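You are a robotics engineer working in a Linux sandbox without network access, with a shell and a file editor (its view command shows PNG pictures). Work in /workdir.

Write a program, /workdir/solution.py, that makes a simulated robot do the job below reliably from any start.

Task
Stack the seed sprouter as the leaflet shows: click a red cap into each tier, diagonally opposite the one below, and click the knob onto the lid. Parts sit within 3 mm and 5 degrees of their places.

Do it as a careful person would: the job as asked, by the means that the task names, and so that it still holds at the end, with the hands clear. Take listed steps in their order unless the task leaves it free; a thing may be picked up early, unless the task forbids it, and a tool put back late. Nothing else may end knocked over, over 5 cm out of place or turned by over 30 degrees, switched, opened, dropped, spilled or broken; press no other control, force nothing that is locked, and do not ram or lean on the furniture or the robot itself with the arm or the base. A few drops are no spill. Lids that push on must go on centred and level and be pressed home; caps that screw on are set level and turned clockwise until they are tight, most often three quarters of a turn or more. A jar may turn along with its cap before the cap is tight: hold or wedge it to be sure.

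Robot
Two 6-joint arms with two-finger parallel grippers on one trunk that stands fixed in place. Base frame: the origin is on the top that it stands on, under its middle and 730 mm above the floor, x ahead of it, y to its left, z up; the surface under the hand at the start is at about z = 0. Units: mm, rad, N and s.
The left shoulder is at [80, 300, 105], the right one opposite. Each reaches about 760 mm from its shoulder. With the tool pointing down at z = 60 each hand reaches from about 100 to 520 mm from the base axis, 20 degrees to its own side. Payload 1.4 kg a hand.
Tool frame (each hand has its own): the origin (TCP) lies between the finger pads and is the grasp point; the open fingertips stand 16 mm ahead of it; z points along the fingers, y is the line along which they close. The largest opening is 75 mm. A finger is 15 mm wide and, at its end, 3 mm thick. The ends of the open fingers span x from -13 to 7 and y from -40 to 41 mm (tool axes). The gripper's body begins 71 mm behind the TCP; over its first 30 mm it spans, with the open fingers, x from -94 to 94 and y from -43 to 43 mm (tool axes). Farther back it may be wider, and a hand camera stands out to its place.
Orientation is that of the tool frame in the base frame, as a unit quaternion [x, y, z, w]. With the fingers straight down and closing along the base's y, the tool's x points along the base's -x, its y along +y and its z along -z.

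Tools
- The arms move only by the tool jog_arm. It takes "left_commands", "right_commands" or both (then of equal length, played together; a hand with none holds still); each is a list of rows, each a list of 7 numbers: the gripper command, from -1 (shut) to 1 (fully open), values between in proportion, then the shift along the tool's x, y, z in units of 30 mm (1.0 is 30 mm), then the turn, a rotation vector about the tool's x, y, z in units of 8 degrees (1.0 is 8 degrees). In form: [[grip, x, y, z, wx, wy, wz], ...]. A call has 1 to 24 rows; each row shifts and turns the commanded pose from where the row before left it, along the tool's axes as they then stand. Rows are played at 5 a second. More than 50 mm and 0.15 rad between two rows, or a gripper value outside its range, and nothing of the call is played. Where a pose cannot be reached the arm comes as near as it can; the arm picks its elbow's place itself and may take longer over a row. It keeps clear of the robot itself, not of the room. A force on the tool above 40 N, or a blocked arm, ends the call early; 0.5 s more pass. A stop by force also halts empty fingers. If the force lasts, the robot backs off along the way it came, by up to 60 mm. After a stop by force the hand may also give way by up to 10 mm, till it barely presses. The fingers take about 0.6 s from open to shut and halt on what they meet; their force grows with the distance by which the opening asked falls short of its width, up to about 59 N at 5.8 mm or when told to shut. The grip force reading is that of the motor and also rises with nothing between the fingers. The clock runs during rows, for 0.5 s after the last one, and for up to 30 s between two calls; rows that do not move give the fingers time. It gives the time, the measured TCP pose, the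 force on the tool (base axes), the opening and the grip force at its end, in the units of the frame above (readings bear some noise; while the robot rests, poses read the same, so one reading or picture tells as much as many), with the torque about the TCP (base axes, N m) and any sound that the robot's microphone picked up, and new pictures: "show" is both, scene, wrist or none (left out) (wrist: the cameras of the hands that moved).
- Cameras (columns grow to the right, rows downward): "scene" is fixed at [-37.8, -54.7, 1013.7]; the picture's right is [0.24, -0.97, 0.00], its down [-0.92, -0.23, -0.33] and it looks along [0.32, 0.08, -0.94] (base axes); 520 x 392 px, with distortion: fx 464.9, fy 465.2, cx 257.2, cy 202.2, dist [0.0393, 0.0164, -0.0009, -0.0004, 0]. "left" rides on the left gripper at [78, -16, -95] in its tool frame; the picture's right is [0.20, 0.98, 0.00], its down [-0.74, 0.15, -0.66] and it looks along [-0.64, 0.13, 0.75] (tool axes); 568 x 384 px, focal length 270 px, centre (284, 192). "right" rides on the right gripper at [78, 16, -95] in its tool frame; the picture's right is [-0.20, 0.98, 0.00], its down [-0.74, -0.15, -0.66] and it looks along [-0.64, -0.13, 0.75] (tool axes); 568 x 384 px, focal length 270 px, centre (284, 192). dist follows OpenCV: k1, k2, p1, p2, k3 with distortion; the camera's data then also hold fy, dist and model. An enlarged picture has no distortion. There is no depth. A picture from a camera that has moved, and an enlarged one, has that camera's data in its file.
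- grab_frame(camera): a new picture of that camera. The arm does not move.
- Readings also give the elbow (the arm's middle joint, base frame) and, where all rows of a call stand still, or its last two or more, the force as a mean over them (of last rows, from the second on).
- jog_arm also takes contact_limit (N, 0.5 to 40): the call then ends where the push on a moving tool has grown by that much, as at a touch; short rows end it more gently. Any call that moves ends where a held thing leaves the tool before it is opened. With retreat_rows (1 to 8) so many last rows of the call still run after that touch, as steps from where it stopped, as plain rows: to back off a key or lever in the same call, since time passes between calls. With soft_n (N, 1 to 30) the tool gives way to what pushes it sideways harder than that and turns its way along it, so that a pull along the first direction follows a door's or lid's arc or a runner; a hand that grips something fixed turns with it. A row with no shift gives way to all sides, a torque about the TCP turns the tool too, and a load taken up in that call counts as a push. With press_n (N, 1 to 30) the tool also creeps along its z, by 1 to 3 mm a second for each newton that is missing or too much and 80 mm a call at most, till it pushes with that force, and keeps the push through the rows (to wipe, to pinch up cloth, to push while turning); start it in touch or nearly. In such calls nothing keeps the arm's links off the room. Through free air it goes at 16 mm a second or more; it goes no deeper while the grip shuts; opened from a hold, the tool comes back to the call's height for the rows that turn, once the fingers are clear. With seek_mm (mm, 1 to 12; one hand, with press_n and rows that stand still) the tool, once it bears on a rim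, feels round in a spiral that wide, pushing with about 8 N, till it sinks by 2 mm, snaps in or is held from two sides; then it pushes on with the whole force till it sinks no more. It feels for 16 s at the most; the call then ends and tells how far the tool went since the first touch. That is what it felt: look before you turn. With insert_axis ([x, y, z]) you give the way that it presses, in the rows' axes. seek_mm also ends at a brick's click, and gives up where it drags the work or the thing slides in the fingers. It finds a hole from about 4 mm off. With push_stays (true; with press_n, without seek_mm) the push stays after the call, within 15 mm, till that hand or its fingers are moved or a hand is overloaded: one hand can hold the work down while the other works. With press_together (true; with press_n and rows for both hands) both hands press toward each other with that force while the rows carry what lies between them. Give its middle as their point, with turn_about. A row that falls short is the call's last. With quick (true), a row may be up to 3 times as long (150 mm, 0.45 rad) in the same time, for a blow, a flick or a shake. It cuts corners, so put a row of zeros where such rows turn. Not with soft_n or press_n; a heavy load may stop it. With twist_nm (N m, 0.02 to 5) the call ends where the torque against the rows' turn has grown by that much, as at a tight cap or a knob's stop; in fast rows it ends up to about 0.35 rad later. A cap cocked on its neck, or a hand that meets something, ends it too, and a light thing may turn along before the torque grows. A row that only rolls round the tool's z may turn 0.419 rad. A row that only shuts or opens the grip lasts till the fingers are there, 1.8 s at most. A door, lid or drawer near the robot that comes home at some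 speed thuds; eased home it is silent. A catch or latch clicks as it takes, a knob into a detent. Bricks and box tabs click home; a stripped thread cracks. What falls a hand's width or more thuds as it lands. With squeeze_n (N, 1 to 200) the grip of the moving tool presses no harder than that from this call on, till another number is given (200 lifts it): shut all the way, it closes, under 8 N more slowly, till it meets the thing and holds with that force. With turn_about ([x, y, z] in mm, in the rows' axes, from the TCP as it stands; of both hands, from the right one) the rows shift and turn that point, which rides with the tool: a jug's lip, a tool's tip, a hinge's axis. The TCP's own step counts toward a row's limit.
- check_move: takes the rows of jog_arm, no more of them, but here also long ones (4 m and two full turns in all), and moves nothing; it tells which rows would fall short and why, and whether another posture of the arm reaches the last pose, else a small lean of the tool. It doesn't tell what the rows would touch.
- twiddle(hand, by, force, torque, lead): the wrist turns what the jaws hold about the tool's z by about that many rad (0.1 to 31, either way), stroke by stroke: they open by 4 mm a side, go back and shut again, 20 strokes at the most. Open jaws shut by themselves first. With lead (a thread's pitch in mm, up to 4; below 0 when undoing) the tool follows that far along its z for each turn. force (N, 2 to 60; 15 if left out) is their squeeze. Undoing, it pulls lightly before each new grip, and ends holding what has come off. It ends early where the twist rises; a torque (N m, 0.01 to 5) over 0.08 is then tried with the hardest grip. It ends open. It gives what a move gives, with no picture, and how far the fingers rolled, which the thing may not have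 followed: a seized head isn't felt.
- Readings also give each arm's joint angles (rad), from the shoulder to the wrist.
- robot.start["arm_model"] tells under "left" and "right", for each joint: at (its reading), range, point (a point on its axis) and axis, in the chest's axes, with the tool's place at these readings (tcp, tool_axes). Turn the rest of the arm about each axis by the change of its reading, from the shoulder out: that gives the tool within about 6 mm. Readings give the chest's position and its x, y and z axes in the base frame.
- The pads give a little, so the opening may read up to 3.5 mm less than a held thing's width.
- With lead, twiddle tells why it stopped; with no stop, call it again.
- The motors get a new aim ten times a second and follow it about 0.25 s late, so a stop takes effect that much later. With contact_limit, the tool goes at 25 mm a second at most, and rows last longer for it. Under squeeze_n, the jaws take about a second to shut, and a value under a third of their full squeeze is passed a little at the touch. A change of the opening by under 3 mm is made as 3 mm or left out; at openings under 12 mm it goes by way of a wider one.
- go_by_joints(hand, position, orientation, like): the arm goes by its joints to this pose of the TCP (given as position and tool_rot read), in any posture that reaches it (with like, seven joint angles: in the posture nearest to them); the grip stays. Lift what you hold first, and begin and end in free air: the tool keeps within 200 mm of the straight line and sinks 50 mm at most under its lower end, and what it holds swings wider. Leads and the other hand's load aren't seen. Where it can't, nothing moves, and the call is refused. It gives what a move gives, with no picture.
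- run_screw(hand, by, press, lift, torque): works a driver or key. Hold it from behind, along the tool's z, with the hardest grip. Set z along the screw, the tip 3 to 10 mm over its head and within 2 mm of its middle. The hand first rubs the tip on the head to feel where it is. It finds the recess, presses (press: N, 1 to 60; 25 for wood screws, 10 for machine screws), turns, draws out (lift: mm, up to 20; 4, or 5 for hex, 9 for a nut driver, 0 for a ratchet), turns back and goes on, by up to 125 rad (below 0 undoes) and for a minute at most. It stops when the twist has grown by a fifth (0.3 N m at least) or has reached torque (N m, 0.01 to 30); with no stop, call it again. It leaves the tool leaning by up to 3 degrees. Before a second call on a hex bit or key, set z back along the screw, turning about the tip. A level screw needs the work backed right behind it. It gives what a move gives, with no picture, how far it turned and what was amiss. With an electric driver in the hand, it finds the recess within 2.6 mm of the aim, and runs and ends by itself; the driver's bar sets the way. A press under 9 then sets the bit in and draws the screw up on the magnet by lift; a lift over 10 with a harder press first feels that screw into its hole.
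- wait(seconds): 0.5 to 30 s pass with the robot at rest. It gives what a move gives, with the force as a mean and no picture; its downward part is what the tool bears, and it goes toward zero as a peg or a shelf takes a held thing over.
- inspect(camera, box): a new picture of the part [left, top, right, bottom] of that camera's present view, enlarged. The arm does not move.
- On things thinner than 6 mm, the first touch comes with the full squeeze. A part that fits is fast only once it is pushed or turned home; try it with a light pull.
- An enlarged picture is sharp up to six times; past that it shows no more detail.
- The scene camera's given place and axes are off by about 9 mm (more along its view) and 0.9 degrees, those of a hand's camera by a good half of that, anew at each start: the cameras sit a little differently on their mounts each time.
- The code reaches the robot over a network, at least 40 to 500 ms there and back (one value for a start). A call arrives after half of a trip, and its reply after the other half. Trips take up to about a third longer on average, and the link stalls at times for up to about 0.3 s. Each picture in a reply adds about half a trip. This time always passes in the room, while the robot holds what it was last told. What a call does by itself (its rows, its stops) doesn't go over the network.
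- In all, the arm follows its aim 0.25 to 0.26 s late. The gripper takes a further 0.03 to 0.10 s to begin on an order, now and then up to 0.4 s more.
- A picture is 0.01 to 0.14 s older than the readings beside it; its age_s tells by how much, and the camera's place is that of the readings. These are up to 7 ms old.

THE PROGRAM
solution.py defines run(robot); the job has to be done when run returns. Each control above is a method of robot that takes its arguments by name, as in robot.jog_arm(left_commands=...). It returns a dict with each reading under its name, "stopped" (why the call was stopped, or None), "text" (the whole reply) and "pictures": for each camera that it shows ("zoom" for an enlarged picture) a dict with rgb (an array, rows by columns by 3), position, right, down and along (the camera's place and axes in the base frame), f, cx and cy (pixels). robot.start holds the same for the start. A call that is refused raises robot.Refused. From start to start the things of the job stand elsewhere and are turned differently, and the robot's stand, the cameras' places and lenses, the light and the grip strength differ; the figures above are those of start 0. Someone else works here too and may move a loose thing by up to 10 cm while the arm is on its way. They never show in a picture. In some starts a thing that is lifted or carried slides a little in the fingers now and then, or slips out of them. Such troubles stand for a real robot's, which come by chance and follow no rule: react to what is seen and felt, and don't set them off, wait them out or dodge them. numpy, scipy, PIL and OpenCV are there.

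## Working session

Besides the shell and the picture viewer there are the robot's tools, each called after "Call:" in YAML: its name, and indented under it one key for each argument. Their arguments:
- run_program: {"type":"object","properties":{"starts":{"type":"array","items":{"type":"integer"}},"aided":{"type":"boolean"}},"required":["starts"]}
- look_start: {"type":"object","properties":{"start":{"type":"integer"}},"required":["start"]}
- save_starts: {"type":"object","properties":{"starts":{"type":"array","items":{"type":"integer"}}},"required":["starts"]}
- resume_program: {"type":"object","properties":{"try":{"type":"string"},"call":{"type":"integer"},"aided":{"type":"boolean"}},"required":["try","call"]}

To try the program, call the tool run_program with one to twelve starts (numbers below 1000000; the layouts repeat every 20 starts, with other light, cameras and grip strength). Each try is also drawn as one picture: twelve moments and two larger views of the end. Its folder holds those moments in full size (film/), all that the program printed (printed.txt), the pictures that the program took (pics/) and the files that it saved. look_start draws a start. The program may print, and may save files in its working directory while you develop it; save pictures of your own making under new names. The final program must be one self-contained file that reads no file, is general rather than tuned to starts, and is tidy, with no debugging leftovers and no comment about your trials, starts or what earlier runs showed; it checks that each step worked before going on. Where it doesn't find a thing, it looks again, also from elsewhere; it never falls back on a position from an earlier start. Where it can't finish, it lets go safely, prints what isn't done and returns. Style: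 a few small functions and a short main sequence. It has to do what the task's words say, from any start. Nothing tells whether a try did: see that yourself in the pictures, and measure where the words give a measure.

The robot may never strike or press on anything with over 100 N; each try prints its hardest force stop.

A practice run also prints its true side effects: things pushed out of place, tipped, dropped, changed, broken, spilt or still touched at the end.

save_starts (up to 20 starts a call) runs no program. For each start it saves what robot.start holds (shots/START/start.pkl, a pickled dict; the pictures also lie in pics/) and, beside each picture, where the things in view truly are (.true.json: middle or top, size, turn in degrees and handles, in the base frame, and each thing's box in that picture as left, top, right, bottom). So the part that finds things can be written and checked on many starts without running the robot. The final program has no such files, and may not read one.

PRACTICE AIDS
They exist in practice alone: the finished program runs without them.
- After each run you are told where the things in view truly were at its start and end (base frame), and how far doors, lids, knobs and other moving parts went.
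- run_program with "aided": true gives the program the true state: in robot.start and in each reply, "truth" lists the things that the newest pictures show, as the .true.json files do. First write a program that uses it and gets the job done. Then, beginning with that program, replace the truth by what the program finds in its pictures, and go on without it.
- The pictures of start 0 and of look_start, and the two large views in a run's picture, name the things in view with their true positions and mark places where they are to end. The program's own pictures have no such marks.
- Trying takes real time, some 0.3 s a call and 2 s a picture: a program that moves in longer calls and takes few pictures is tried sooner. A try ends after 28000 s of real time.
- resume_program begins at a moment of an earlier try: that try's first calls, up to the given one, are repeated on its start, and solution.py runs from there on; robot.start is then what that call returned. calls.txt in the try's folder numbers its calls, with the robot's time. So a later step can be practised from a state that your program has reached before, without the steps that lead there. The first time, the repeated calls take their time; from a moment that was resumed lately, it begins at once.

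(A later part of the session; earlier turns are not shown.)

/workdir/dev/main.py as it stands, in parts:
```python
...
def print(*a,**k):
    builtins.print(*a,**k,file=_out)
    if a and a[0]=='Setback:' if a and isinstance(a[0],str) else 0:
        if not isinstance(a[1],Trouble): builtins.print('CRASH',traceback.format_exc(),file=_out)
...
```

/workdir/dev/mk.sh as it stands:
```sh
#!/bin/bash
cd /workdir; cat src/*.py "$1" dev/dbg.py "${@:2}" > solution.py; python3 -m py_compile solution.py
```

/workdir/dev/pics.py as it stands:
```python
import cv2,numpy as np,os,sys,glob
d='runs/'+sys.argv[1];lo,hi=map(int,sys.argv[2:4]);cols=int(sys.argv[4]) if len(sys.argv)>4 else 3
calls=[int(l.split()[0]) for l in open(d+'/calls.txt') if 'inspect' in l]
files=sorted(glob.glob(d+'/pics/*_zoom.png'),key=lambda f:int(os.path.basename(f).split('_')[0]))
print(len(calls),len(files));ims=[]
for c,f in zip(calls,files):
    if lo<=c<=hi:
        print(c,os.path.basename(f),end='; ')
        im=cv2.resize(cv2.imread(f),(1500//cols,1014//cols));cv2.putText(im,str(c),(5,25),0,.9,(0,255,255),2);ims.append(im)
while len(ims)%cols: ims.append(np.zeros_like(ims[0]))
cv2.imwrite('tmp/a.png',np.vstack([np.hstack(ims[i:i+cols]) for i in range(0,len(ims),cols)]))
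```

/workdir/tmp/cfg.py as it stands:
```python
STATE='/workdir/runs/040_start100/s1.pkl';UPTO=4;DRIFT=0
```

View /workdir/runs/044_start118/film.png

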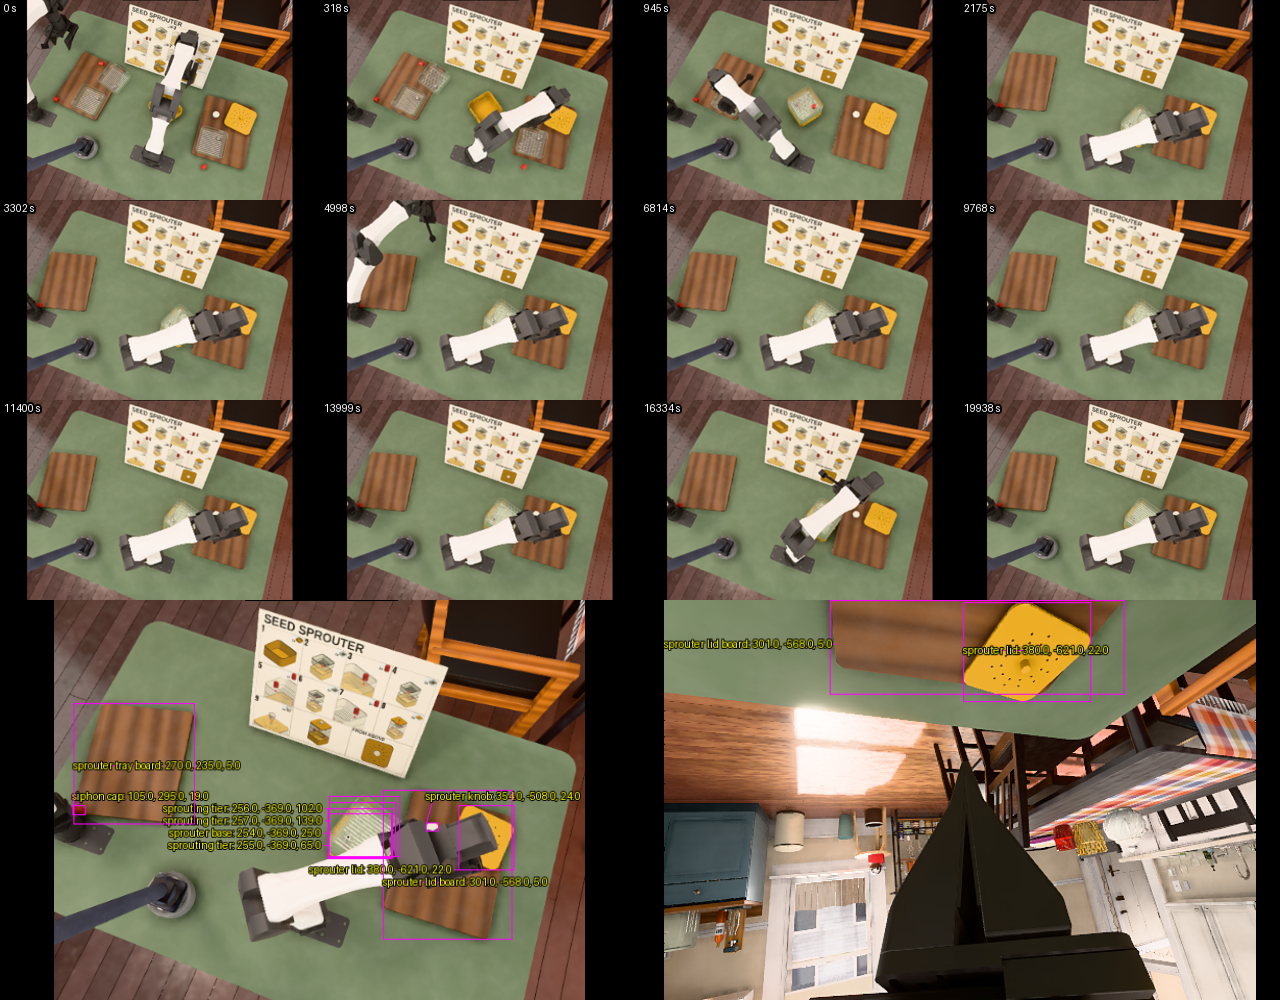

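```bash
cd /workdir; cp solution.py tmp/final_044.py; awk '$4=="inspect"{printf "%s(%d) ",$1,$2}' runs/044_start118/calls.txt | cut -c1-2600 | cut -d' ' -f50-
```

```text
140(388) 143(400) 145(404) 147(409) 151(420) 153(423) 155(426) 157(432) 159(438) 161(442) 163(446) 167(459) 169(465) 171(469) 173(474) 177(483) 181(493) 193(510) 213(531) 217(549) 257(610) 259(614) 265(639) 283(667) 284(668) 312(700) 316(710) 334(732) 337(738) 341(748) 355(769) 374(788) 378(806) 409(847) 411(852) 414(861) 426(882) 427(883) 455(917) 459(929) 476(955) 736(1261) 739(1267) 743(1273) 746(1280) 748(1286) 750(1289) 752(1293) 755(1302) 760(1320) 799(1376) 803(1386) 807(1399) 829(1427) 833(1436) 837(1446) 852(1468) 869(1485) 874(1504) 881(1512) 883(1516) 886(1526) 888(1530) 890(1535) 892(1539) 894(1543) 896(1546) 898(1550) 900(1552) 902(1557) 904(1560) 906(1565) 909(1572) 911(1577) 913(1582) 915(1585) 917(1590) 919(1592) 921(1596) 923(1599) 925(1604) 927(1607) 929(1611) 931(1614) 933(1618) 935(1620) 937(1624) 939(1627) 941(1632) 943(1635) 945(1639) 947(1641) 949(1646) 951(1651) 953(1655) 956(1663) 958(1669) 961(1679) 963(1682) 965(1685) 968(1694) 970(1699) 973(1709) 975(1713) 977(1717) 980(1728) 982(1733) 984(1735) 986(1741) 989(1752) 991(1756) 993(1760) 996(1767) 999(1778) 1001(1781) 1003(1786) 1005(1792) 1007(1794) 1009(1799) 1011(1802) 1013(1807) 1015(1810) 1017(1814) 1019(1816) 1021(1820) 1023(1823) 1025(1828) 1027(1831) 1029(1835) 1031(1838) 1033(1843) 1035(1846) 1037(1851) 1039(1855) 1041(1859) 1043(1862) 1045(1866) 1047(1869) 1049(1874) 1051(1877) 1053(1881) 1055(1884) 1057(1889) 1059(1895) 1061(1900) 1063(1903) 1065(1906) 1067(1911) 1069(1913) 1071(1918) 1073(1920) 1075(1925) 1077(1928) 1079(1933) 1081(1936) 1083(1940) 1085(1943) 1087(1948) 1089(1951) 1091(1955) 1093(1958) 1095(1962) 1097(1967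) 1099(1970) 1101(1974) 1103(1977) 1105(1981) 1109(1993) 1111(1996) 1113(1999) 1115(2002) 1120(2018) 1122(2023) 1127(2042) 1132(2060) 1134(2066) 1137(2073) 1139(2077) 1141(2079) 1143(2083) 1147(2098) 1151(2111) 1153(2115) 1157(2129) 1159(2132) 1161(2136) 1163(2139) 1168(2152) 1170(2158) 1173(2166) 1175(2170) 1177(2175) 1179(2178) 1181(2183) 1183(2186) 1185(2192) 1188(2200) 1190(2204) 1192(2210) 1194(2214) 1196(2219) 1198(2224) 1200(2229) 1202(2231) 1204(2234) 1206(2238) 1209(2250) 1211(2255) 1214(2262) 1216(2265) 1218(2270) 1220(2272) 1222(2278) 1224(2282) 1226(2286) 1229(2296
```

```bash
cd /workdir; python dev/pics.py 044_start118 450 886 5 | cut -c1-50; sed -n 474,560p runs/044_start118/calls.txt | awk '{printf "%s:%d:%s ", $1,$2,substr($4,1,1)}'
```

```text
3726 3726
455 506_zoom.png; 459 510_zoom.png; 476 528_zoom.p
474:951:j 475:955:j 476:955:i 477:957:g 478:958:g 479:963:j 480:964:g 481:965:g 482:966:g 483:967:g 484:968:g 485:969:g 486:970:g 487:971:g 488:972:g 489:973:g 490:974:g 491:975:g 492:976:g 493:977:g 494:978:g 495:979:g 496:980:g 497:981:g 498:982:g 499:985:j 500:986:g 501:987:g 502:988:g 503:989:g 504:990:g 505:991:g 506:992:g 507:993:g 508:994:g 509:995:g 510:996:g 511:997:g 512:998:g 513:999:g 514:1001:g 515:1002:g 516:1003:g 517:1004:g 518:1006:j 519:1007:g 520:1008:g 521:1009:g 522:1010:g 523:1011:g 524:1012:g 525:1013:g 526:1014:g 527:1015:g 528:1016:g 529:1017:g 530:1018:g 531:1019:g 532:1020:g 533:1021:g 534:1022:g 535:1023:g 536:1024:g 537:1027:j 538:1028:g 539:1029:g 540:1030:g 541:1031:g 542:1032:g 543:1033:g 544:1034:g 545:1035:g 546:1036:g 547:1037:g 548:1038:g 549:1039:g 550:1040:g 551:1041:g 552:1042:g 553:1043:g 554:1044:g 555:1045:g 556:1048:j 557:1049:g 558:1050:g 559:1051:g 560:1052:g 
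```

View /workdir/tmp/a.png

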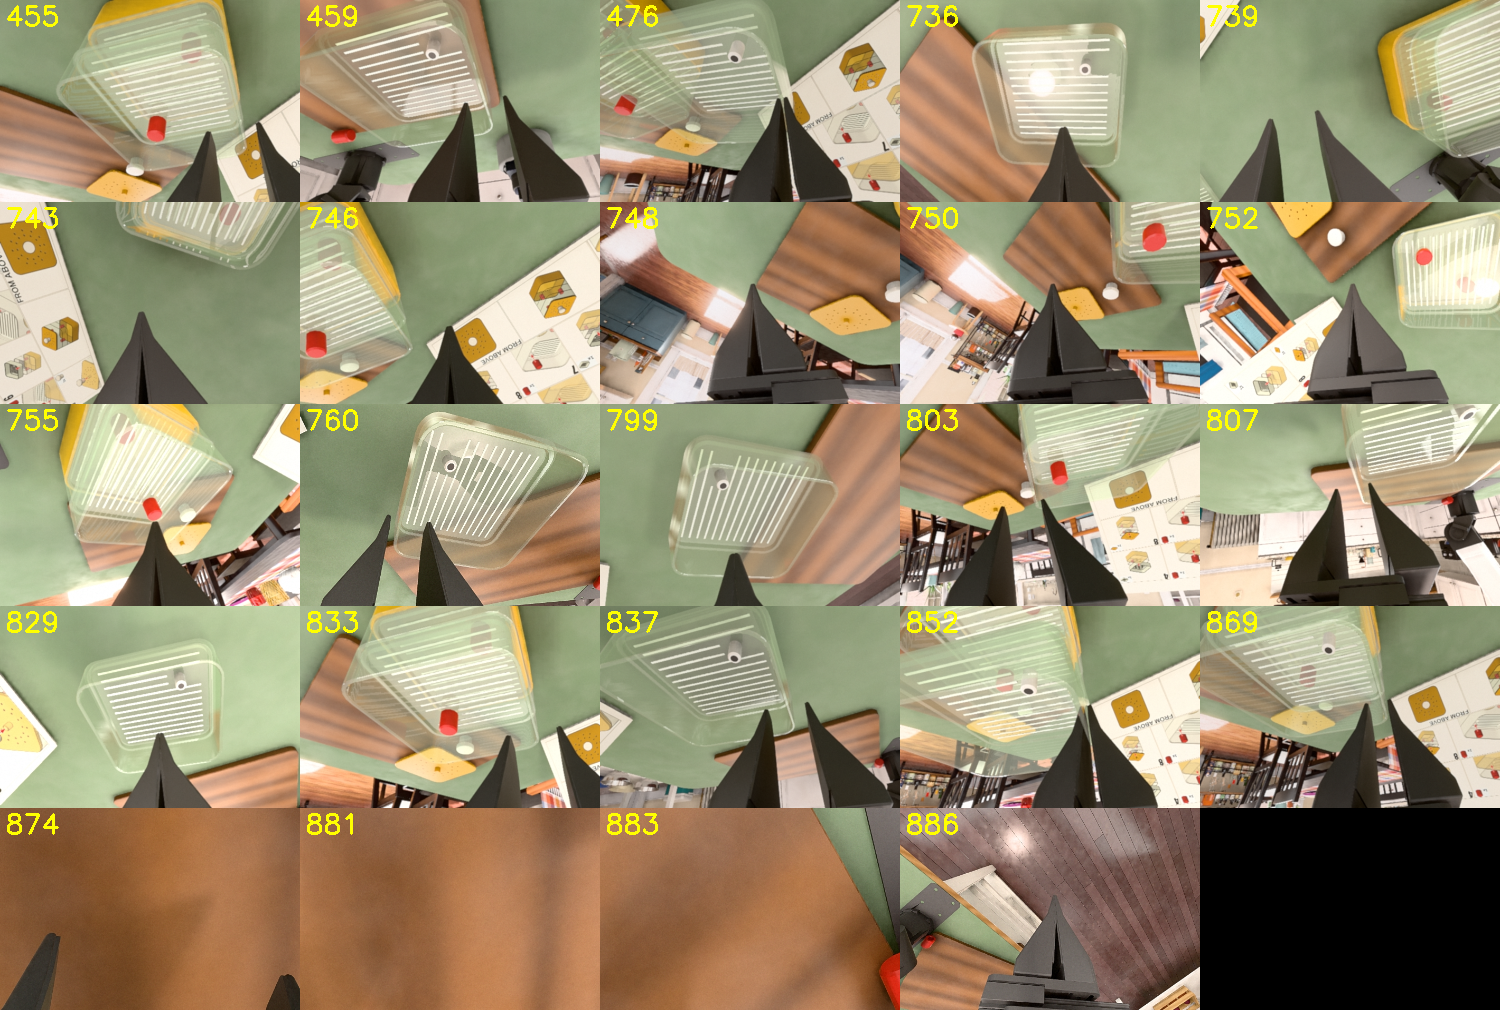

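```bash
cd /workdir; cat > solution.py <<'E'
import pickle
def run(robot):
    r=robot.grab_frame(camera='right');s=robot.grab_frame(camera='scene')
    print({k:r.get(k) for k in ('right_position','right_tool_rot','right_width')},robot.start.get('right_width'))
    for t in {str(t['centre']):t for t in (s.get('truth') or [])+(r.get('truth') or [])}.values():
        if t['name'] in('sprouter base','sprouting tier','sprouter tray board'): print(t['name'],t['centre'],t['yaw'],t['tilt'],t['foot_top_z'])
    r=robot.wait(seconds=0.5);print(r['right_position'],r['right_tool_rot'],r['right_width'],r['right_gripper_force'])
E
sed -n 459,476p runs/044_start118/calls.txt | awk '{printf "%s:%s:%s ", $1,$2,substr($4,1,1)}'
```

```text
459:929.1:i 460:930.4:g 461:931.4:g 462:932.4:g 463:933.5:g 464:934.5:g 465:935.6:g 466:936.6:g 467:937.5:g 468:938.5:g 469:939.5:g 470:941.9:j 471:942.9:g 472:944.6:g 473:945.6:g 474:951.4:j 475:955.2:j 476:955.5:i 
```

Call:
resume_program:
  try: "044_start118"
  call: 476
  aided: true

```text
start 118: the program ran to its end; ended at 958 s after 3 calls; force stops 0; side effects: sp tray is still touched; picture: runs/045_start118/film.png
truly, at the start (base frame, mm): sprouter base middle [298.0, -275.0, 25.0], turned -36.0 degrees; sprouting tier middle [208.0, 81.0, 32.0], turned -94.0 degrees; sprouting tier middle [354.0, 13.0, 32.0], turned 165.0 degrees; sprouting tier middle [221.0, -525.0, 32.0], turned -86.0 degrees; sprouter lid middle [380.0, -621.0, 22.0], turned 83.0 degrees; siphon cap middle [159.0, 234.0, 19.0], turned 82.0 degrees; siphon cap middle [410.0, 112.0, 19.0], turned 99.0 degrees; siphon cap middle [109.0, -528.0, 9.0], turned -30.0 degrees; sprouter knob middle [354.0, -508.0, 24.0], turned 6.0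 degrees; leaflet middle [560.0, -200.0, 133.0], turned -90.0 degrees; sprouter tray board middle [288.0, 123.0, 5.0], turned -94.0 degrees; sprouter lid board middle [301.0, -568.0, 5.0], turned -86.0 degrees
truly, at the end (base frame, mm): sprouter base middle [226.0, -363.0, 25.0], turned -23.0 degrees; sprouting tier middle [302.0, -261.0, 142.0], turned 56.0 degrees; sprouting tier middle [226.0, -364.0, 65.0], turned 67.0 degrees; sprouting tier middle [225.0, -365.0, 102.0], turned -113.0 degrees; sprouter lid middle [380.0, -621.0, 22.0], turned 83.0 degrees; siphon cap middle [157.0, 235.0, 19.0], turned 172.0 degrees; siphon cap middle [211.0, -327.0, 58.0], turned 109.0 degrees; siphon cap middle [240.0, -402.0, 95.0], turned 64.0 degrees; sprouter knob middle [354.0, -508.0, 24.0], turned 6.0 degrees; leaflet middle [560.0, -200.0, 133.0], turned -90.0 degrees; sprouter tray board middle [288.0, 123.0, 5.0], turned -94.0 degrees; sprouter lid board middle [301.0, -568.0, 5.0], turned -86.0 degrees
{'right_position': None, 'right_tool_rot': None, 'right_width': None} 2.2
sprouter base [226.0, -363.0, 25.0] -23.0 0 [0.0, 50.0]
sprouting tier [302.0, -261.0, 142.0] 56.0 9 [109.0, 175.0]
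sprouting tier [226.0, -364.0, 65.0] 67.0 0 [43.0, 87.0]
sprouting tier [225.0, -365.0, 102.0] -113.0 0 [80.0, 124.0]
sprouter tray board [288.0, 123.0, 5.0] -94.0 0 [0.0, 10.0]
[332.6, -208.7, 195.5] [0.324, 0.931, 0.012, 0.167] 2.2 29.0
```

```bash
cd /workdir; awk '$1>165{c=substr($4,1,1); if(c=="i")printf " [%d]",$1; else printf "%s",c}' runs/044_start116/calls.txt; echo; python dev/pics.py 044_start116 170 780 8 | cut -c1-20
```

```text
jj [168]j [170]j [172]j [174]jj [177]jj [180]j [182]j [184]j [186]j [188]j [190]jjjj [195]jjj [199]gggggjgggj [210]ggggggggggjggg [225]jjjj [230]ggggggjgggjjgggggggggggjgggj [259]j [261]jj [264]ggggjgggjj [275] [276]gggggggggggggggggggggjgggjj [304]jjj [308]gggggjgggjj [320]gggggggggggjggg [336]jjjj [341]gggggggggggjgggjgggggggggggggjgggj [376]j [378]jj [381]gggggggggjgggjjgggggggggggggggjgggj [417]j [419]jjjjjj [426]ggggggggggjgggjj [443] [444]gggggggggggggggggggggjgggjjjjj [475]jjj [479]gggggggggjgggjj [495]ggggggggggggjggg [512]jjj [516]ggggjgggjggggggggggjgggj [541]j [543]jj [546]ggggggggggjgggjjggggggggggjgggj [578]j [580]jjj [584]ggggjgggjj [595] [596]gggggggggggggggggggggggggjggggjjjjj [632]jjj [636]ggggggggggjgggjj [653]ggggggggggggjggg [670]jjj [674]ggggggjgggjjggggggggggggggjgggj [706]j [708]jjj [712]ggggggjgggjj [725] [726]gggggggggggg [739]gggggggggggggggggggggggggggggjggggjgjj
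116 116
170 207_zoom.png; 17
```

View /workdir/tmp/a.png

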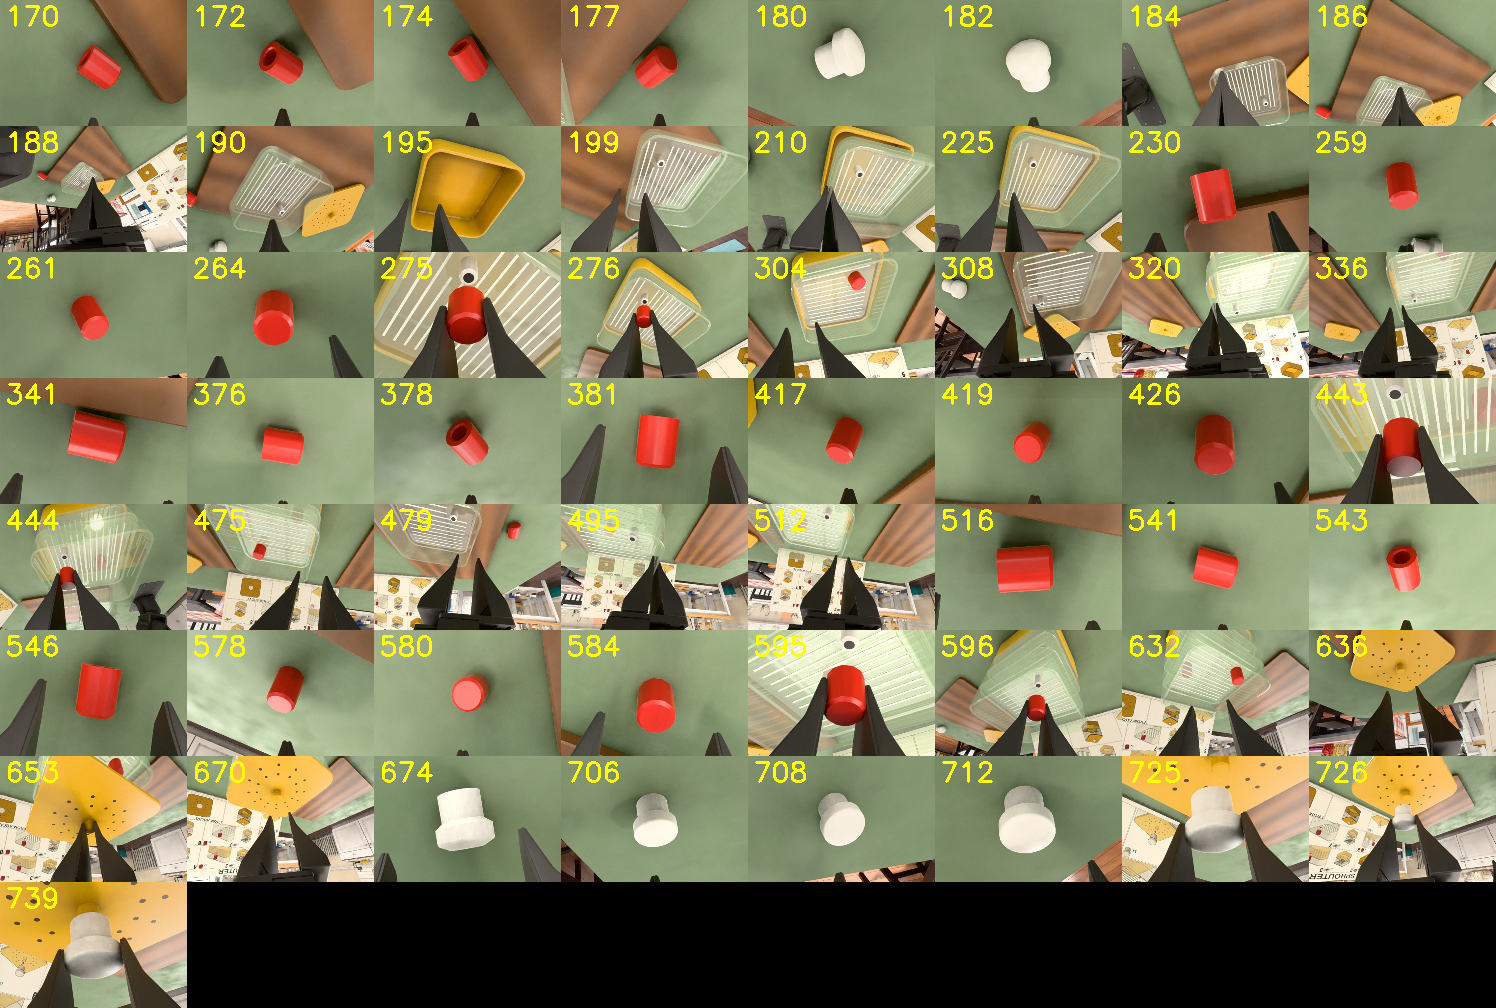

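```bash
cd /workdir; cat > solution.py <<'E'
def run(robot):
    print('\n'.join(l for l in robot.start.get('text','').split('\n') if not l.startswith(('right','chest','left_elbow'))))
E
```

```text
(no output)
```

Call:
resume_program:
  try: "044_start116"
  call: 619

```text
start 116: the program ran to its end; ended at 1134 s after 0 calls; force stops 1, the hardest at 56 N; side effects: sp tray is still touched; sp cap is still touched; picture: runs/046_start116/film.png
truly, at the start (base frame, mm): sprouter base middle [255.0, 2.0, 25.0], turned 178.0 degrees; sprouting tier middle [238.0, 311.0, 32.0], turned 79.0 degrees; sprouting tier middle [459.0, 347.0, 32.0], turned 115.0 degrees; sprouting tier middle [263.0, -255.0, 32.0], turned -87.0 degrees; sprouter lid middle [457.0, -343.0, 22.0], turned -47.0 degrees; siphon cap middle [245.0, 441.0, 9.0], turned 106.0 degrees; siphon cap middle [351.0, 433.0, 9.0], turned -2.0 degrees; siphon cap middle [186.0, -406.0, 13.0], turned -176.0 degrees; sprouter knob middle [282.0, -516.0, 14.0], turned 166.0 degrees; sprouter tray board middle [339.0, 301.0, 5.0], turned -89.0 degrees; sprouter lid board middle [342.0, -299.0, 5.0], turned -87.0 degrees; leaflet middle [610.0, 0.0, 133.0], turned -90.0 degrees
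truly, at the end (base frame, mm): sprouter base middle [254.0, 1.0, 25.0], turned 179.0 degrees; sprouting tier middle [252.0, 0.0, 139.0], turned 89.0 degrees; sprouting tier middle [254.0, 0.0, 65.0], turned 89.0 degrees; sprouting tier middle [253.0, 0.0, 102.0], turned -91.0 degrees; sprouter lid middle [457.0, -343.0, 22.0], turned -47.0 degrees; siphon cap middle [280.0, -28.0, 95.0], turned -106.0 degrees; sprouter knob middle [282.0, -516.0, 14.0], turned 166.0 degrees; sprouter tray board middle [339.0, 301.0, 5.0], turned -89.0 degrees; sprouter lid board middle [342.0, -299.0, 5.0], turned -87.0 degrees; leaflet middle [610.0, 0.0, 133.0], turned -90.0 degrees
time: 1133.9
left_position: [222.4, 27.2, 138.4]
left_tool_rot: [0.373, 0.924, -0.049, 0.075]
left_ft_force: [0.4, -0.2, 3.1]
left_moment: [-0.13, 0.14, 0.01]
left_width: 16.8
left_gripper_force: 34.5
left_joint angles: [1.005, 0.171, 0.0, 1.571, 1.22, 1.578, 0.237]
heard: snap
stops so far: 1, the hardest at 56 N
stopped (left hand): the force on the tool passed its limit at 56 N (the readings are from after the stop); the commanded pose is now the measured one
```

```bash
cd /workdir; grep -h "snap at" runs/0{28,29,30,33,38,40}_*/out.txt | awk '{print $3}' | sort -n | uniq -c | tr '\n' ' '; echo; grep -h "snap at" runs/0{28,29,30,33,38,40}_*/out.txt | awk '$3>=26' | cut -c1-100 | tail -8; grep -h -E "check_hold (tier|lid)" runs/0{28,29,30,33,38,40}_*/out.txt | awk '{l=$0; sub(/.*share /,"",l); n=split(l,a,"["); k=split(a[1],s," "); if(k>1) print $0}' | cut -c1-150
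```

```text
      1 11      18 14      57 17      42 20      38 23      14 26 
    snap at 26 F [ 2.6  0.5 23.5] moved [-2.3 -3.  -8.5] slack 0.21
    snap at 26 F [ 0.8  1.6 20.4] moved [-3.5 -2.4 -7.4] slack 0.15
    snap at 26 F [-1.2  0.5 23. ] moved [ 0.  -4.4 -7.3] slack 0.22
    snap at 26 F [ 1.3 -0.1 22.9] moved [-1.6 -0.5 -3.9] slack 0.28
    snap at 26 F [ 1.9  0.6 21.8] moved [-2.  -3.3 -7.7] slack 0.15
    snap at 26 F [ 0.   0.6 19.9] moved [-1.6  0.  -5.1] slack 0.32
    snap at 26 F [ 0.2  0.3 23.3] moved [ 0.2 -0.2 -3. ] slack 0.39
    snap at 26 F [-0.4  0.2 21.7] moved [-3.2 -2.6 -9.3] slack 0.24
  [537 #94] check_hold tier share 0.00 0.87 [ 1.5 -0.3 -5.  -1.  -0.2 -0.2] w 2.6
  [196 #68] check_hold tier share 0.00 0.89 [-0.1 -0.3 -7.2  0.2 -2.6 -0.3] w 2.8
  [410 #91] check_hold tier share 0.00 0.88 [-0.6 -0.4 -3.   0.4 -0.2 -0.2] w 2.5
  [514 #95] check_hold tier share 0.27 0.87 [-0.4  1.1 -1.6  0.2 -0.  -0.5] w 2.9
  [215 #71] check_hold tier share 0.69 0.94 [-0.2 -0.4 -6.3  0.  -1.4 -0.5] w 2.7
  [339 #78] check_hold tier share 0.74 0.74 0.74 0.24 0.26 0.23 [ 1.1  0.8 -0.  -0.1  0.1 -0.7] w 2.9
  [404 #92] check_hold tier share 0.56 0.86 [ 0.3  0.4 -4.5  1.   0.3  0.2] w 2.7
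```

```bash
cd /workdir; ls; ls src dev; wc -l src/*.py; cat solution.py | head -30; cat dev/final.sh dev/go.sh dev/sum.sh
```

```text
__pycache__
dev
pics
runs
shots
solution.py
src
start0
tmp
dev:
calfit.py
calfit2.py
calfit3.py
dbg.py
e1.py
e10.py
e11.py
e12.py
e13.py
e14.py
e15.py
e2.py
e3.py
e4.py
e5.py
e6.py
e7.py
e8.py
e9.py
ed.py
final.sh
go.sh
h.py
kin.py
lib.py
main.py
mk.sh
ov.py
pics.py
sh.py
show.py
sum.sh
t_k2.py
t_knob.py
t_out.py
t_plan.py
t_round.py
t_survey.py
t_tier.py
trk.py
v_fit.py
view0.py
vis.py

src:
a_geom.py
b_world.py
c_arm.py
d_vision.py
e_survey.py
f_look.py
g_plan.py
h_find.py
i_handle.py
j_main.py
  125 src/a_geom.py
  132 src/b_world.py
  196 src/c_arm.py
  338 src/d_vision.py
  226 src/e_survey.py
  109 src/f_look.py
  155 src/g_plan.py
  131 src/h_find.py
  218 src/i_handle.py
   76 src/j_main.py
 1706 total
def run(robot):
    print('\n'.join(l for l in robot.start.get('text','').split('\n') if not l.startswith(('right','chest','left_elbow'))))
#!/bin/bash
cd /workdir; python3 - <<'P'
import glob
open('solution.py','w').write('\n\n\n'.join(open(f).read().strip('\n') for f in sorted(glob.glob('src/*.py')))+'\n')
P
python3 -m py_compile solution.py
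#!/bin/bash
# go.sh [state] [upto]
cd /workdir; S=None; [ -n "$1" ] && [ "$1" != - ] && S="'/workdir/runs/$1'"
echo "STATE=$S;UPTO=${2:-8};DRIFT=${3:-0}" > tmp/cfg.py; dev/mk.sh tmp/cfg.py dev/main.py
#!/bin/bash
cd /workdir; for d in runs/$1_*; do echo "## $d: rubs $(grep -c '] rub' $d/out.txt) moves $(grep -c 'lower' $d/out.txt) snaps $(grep 'snap at' $d/out.txt | awk '{printf $3" "}')"; grep -E 'Setback|REFUSED|GAVE|CRASH|DONE|END|says|Error|examine.*False' $d/out.txt | cut -c1-${2:-170} | head -${3:-12}; done
```

```bash
cd /workdir; cat src/i_handle.py src/j_main.py
```

```text
# ---------------------------------------------------------------- handling

SQUEEZE = {'tier': 30, 'lid': 40, 'cap': 40, 'knob': 40}
ENTRY = {'tier': FOOT, 'lid': FOOT, 'cap': 15, 'knob': 10}      # how far a part sinks into its seat


def holding(arm):
    return arm.width > 0.6 * THICKNESS[arm.held.kind]


def check_grip(arm):
    if not holding(arm):
        raise Trouble('the fingers do not hold the %s' % arm.held.kind)


def check_hold(arm):
    """Measure how the part sits in the fingers; it may have slid down or swung about the pads."""
    check_grip(arm)
    swing, slide = grid(radians([0, 14, -14, 28, -28]), (0, 3, 6))
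    pads = arm.tool @ move(z=PAD)
    guesses = move(z=-slide) @ pads @ turn('y', swing) @ move(z=-PAD) @ arm.hold
    pose = measure(arm, arm.held, guesses, 3)
    if pose is None:
        raise Trouble('the %s has shifted in the fingers' % arm.held.kind)
    arm.hold = inv(arm.tool) @ pose


def pick(part, how):
    """Look at a part once more from above, grip it and lift it."""
    arm, part.pose = how.arm, how.start
    arm.open(how.width)
    arm.go(move(z=HOVER) @ part.pose @ how.grip)
    confirm(arm, part)
    tool = part.pose @ how.grip
    if norm(untwist(inv(how.start @ how.grip) @ tool) / np.repeat([12, 0.3], 3)) > 1:
        raise Trouble('the %s has moved' % part.kind)
    arm.line(tool)
    arm.settle(tool)
    arm.held, arm.snapped, part.known, part.begun = part, False, False, True
    arm.hold = inv(arm.tool) @ part.pose
    arm.hold[1, 3] -= apply(arm.hold @ how.grip, [0, 0, PAD])[1]
    arm.open(0, squeeze_n=SQUEEZE[part.kind])
    check_grip(arm)
    arm.line(move(z=HOVER) @ tool)
    check_grip(arm)


def lower(arm, tool, entry=3, enough=-9):
    """Come straight down to a pose until something bears the hand or it is low enough; gives the height left."""
    arm.line(move(z=entry + 4) @ tool)
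    arm.settle(move(z=entry + 4) @ tool, 0.5)
    for z in np.arange(entry + 1.5, -9, -2.5):
        short = arm.step(move(z=z) @ tool, 0)[2]
        if short > 4.5 or z + short < enough:
            break
    return z + short


def release(arm):
    """Let go where the hand is, and rise."""
    part, tool = arm.held, arm.tool
    arm.step(tool, 0)
    part.pose, arm.held = tool @ arm.hold, None
    arm.open(arm.width + NARROW + 2)
    arm.line(move(z=HOVER) @ tool)


def set_down(arm, tool):
    arm.go(move(z=HOVER) @ tool)
    check_grip(arm)
    lower(arm, tool)
    release(arm)


def seats(world, kind):
    """The poses in which a part sits right on the stack."""
    top = world.top
    if kind in ROUND:
        return top.pose @ (move(*NOZZLE, RIB_Z) if kind == 'cap' else move(z=LID_TOP + 1)) @ spins(24)
    return top.pose @ move(z=HEIGHT[top.kind] - FOOT) @ (turn('z', [pi]) if kind == top.kind else spins(4))


def rub(arm, depth):
    """Slide the held part in a spiral on the edge where it has landed, until it has sunk by depth."""
    landed = arm.tool
    for i in range(45):
        arm.send(arm.bearing(move(*apply(turn('z', 0.7 * i), [min(i, 2 + 0.11 * i), 0, 0])) @ landed, 5))
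        if landed[2, 3] - arm.tool[2, 3] > depth:
            return True
    arm.step(landed, 0)
    return False


def seat(arm):
    """Lower the held part into its seat; gives the seat."""
    world, part, entry = arm.world, arm.held, ENTRY[arm.held.kind]

    def left_to_sink():
        return (arm.tool @ arm.hold - goal)[2, 3]

    for _ in range(3 if part.kind in ROUND else 1):
        check_hold(arm)
        if part.kind in ROUND:
            confirm(arm, world.top)
        goals = seats(world, part.kind)
        goal = goals[np.abs(goals - arm.tool @ arm.hold)[:, :3, :3].sum((1, 2)).argmin()]
        tool = goal @ inv(arm.hold)
        if not arm.reachable(tool, 0.01) or lean(inv(arm.tool) @ tool) > 0.35:
            raise Trouble('the %s sits askew in the fingers' % part.kind)
        if lower(arm, tool, entry, -9 if part.kind in ROUND else 1.5) > entry / 2 and part.kind != 'cap':
            check_hold(arm)
        if left_to_sink() > entry / 2 and rub(arm, 4):
            arm.line(move(z=-3 - left_to_sink()) @ arm.tool, 4, 0)
        if left_to_sink() < entry / 2:
            return goal
        arm.line(move(z=HOVER) @ tool)
    world.top.known = False
    raise Trouble('the %s does not go into its seat' % part.kind)


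def click(arm):
    """Press the held part ever harder until it is heard to snap in."""
    tool = arm.tool
    for force in range(8, 40, 3):
        arm.send(arm.bearing(tool, force))
        if arm.snapped:
            return arm.send(arm.bearing(tool, 0))
    arm.line(move(z=HOVER) @ tool)
    raise Trouble('the %s does not click' % arm.held.kind)


def straighten(arm):
    """Swing the lid by its knob, less and less far: that leaves each level in the middle of its play."""
    tool, diagonal = arm.tool, arm.world.top.pose[:3, :3] @ [1, 1, 0]
    for swing in np.repeat([8, -8, 7, -6, 5, -4, 3, -2, 1, 0], 2):
        arm.step(move(*swing * diagonal) @ move(z=min(abs(swing), 1)) @ tool, 0)


def sits(pose, goal):
    error = inv(goal) @ pose
    return norm(error[:2, 3]) < 10 and error[2, 3] < 3 and lean(error) < radians(2) and abs(heading(error)) < 0.1


def finish(arm):
    """Count the clicked cap or knob to the stack and let go of it."""
    if arm.held not in arm.world.stack:
        arm.world.stack.append(arm.held)
        if arm.held.kind == 'knob':
            straighten(arm)
    release(arm)


def leave(arm, goal):
    """Let go of the seated tier or lid and see that it sits right, if need be from a second place."""
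    part, world = arm.held, arm.world
    release(arm)
    pose = measure(arm, part, [part.pose], 8)
    if pose is not None and sits(pose, goal):
        world.update(part, pose)
    elif not (examine(world, part) and sits(part.pose, goal)):
        raise Trouble('the %s does not sit right' % part.kind)
    measured, part.pose = part.pose, goal
    world.stack.append(part)
    world.update(part, measured)


def mount(part, how):
    """Take a part to the stack and put it in its place."""
    arm, world = how.arm, how.arm.world
    hover = inv(world.top.pose) @ move(z=HOVER) @ how.target @ how.grip
    if part.kind not in ROUND and norm(part.middle - world.top.middle) > 90:
        arm.open(how.width)
        look = how.target @ how.grip @ move(20, 0, -40)
        arm.go(look if arm.reachable(look) else world.top.pose @ hover)
        confirm(arm, world.top)
    pick(part, how)
    arm.go(world.top.pose @ hover)
    goal = seat(arm)
    if part.kind in ROUND:
        click(arm)
        finish(arm)
    else:
        leave(arm, goal)


def put_aside(arm):
    """Set the held part down on a free spot: level if the hand can, else as it hangs."""
    part, world = arm.held, arm.world
    part.pose = arm.tool @ arm.hold
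    places, merits = spots([arm], part)
    for pose in [levelled(part.pose)] * bool(lean(part.pose) < radians(45)) + [part.pose]:
        pose = move(*-pose[:3, 3]) @ pose
        pose[2, 3] = -lowest(part.kind, pose)
        tools = move(*places.T)[:, None] @ spins(24) @ pose @ inv(arm.hold)
        scores = np.minimum(rate(arm, tools, arm.width + NARROW, [part], radians(65)), merits[:, None])
        if (scores > 0).any():
            tool = tools.reshape(-1, 4, 4)[np.where(scores > 0, scores - failures(world, tools), -99).argmax()]
            world.failed_grips.append(tool)
            return set_down(arm, tool)
    raise Trouble('there is no place for the %s' % part.kind)


def recover(arm):
    """After trouble: get the hand empty and up."""
    arm.regain()
    if arm.held and arm.held.kind in ROUND and arm.snapped:      # the jolt of the click can stop the arm
        finish(arm)
    if arm.held and not holding(arm):
        eye = arm.tool @ arm.hold
        below = arm.world.landing(eye[:3, 3] + [0, 0, 100], eye[:3, 3] * [1, 1, 0] + [0, 0, 16])
        arm.held.pose = move(*below - [0, 0, 11]) @ turn('z', heading(eye))
        arm.held = None
    if arm.room(arm.joints) < 10 and arm.reachable(move(z=HOVER) @ arm.tool):
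        arm.line(move(z=HOVER) @ arm.tool)
    if arm.held:
        put_aside(arm)


# ---------------------------------------------------------------- the job

ORDER = ['base', 'tier', 'cap', 'tier', 'cap', 'tier', 'cap', 'lid', 'knob']


def persist(world, step, *arguments, tries=24):
    """Repeat a step until it reports success; after trouble, first get the hands free."""
    world.setbacks, world.failed_grips, troubled = 0, [], False
    for _ in range(tries):
        try:
            for arm in world.arms * troubled:
                recover(arm)
            troubled = False
            if step(world, *arguments):
                return True
        except Exception as trouble:     # a refused call or a failed fit is handled like any other trouble
            print('Setback:', trouble)
            world.setbacks, troubled = world.setbacks + 1, True
    return False


def take_stock(world):
    """Look closely at every part; the base starts the stack."""
    for part in world.parts:
        examine(world, part)
    base = world.loose('base')[0]
    if not base.known:
        locate(world, base)
    base.pose = levelled(base.pose)
    world.stack.append(base)
    return True


def add(world, number):
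    """One move toward putting this part of the order on the stack; true once it is there."""
    if len(world.stack) > number:
        return True
    kind = ORDER[number]
    for part in world.loose(kind) + [world.top]:
        if not part.known:
            locate(world, part)
    options = [(*plan(world.arms, part, seats(world, kind)), part) for part in world.loose(kind)]
    how, last, part = max(options, key=lambda o: o[0].score + 0.5 * o[1] - 0.5 * o[0].rough + 2.5 * o[2].begun)
    if how.arm is None:
        part.known = False
        raise Trouble('there is no way to grip a %s' % kind)
    earlier, world.failed_grips = world.failed_grips, world.failed_grips + [how.start @ how.grip, how.target @ how.grip]
    if last:
        mount(part, how)
    else:
        pick(part, how)
        set_down(how.arm, how.target @ how.grip)
    world.failed_grips = earlier
    return last


def withdraw(world):
    """Empty the hands and take them clear."""
    for arm in world.arms:
        recover(arm)
        arm.travel(PARKED)
    return True


def run(robot):
    world = World()
    world.arms = [Arm(robot, name, world) for name in SIDES]
    if persist(world, survey, tries=3) and persist(world, take_stock, tries=4):
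        for number in range(1, len(ORDER)):
            if not persist(world, add, number):
                break
    persist(world, withdraw, tries=5)
    missing = ORDER[len(world.stack):]
    print('Not done, still to be stacked: ' + ', '.join(missing) if missing else 'The sprouter is stacked.')
```

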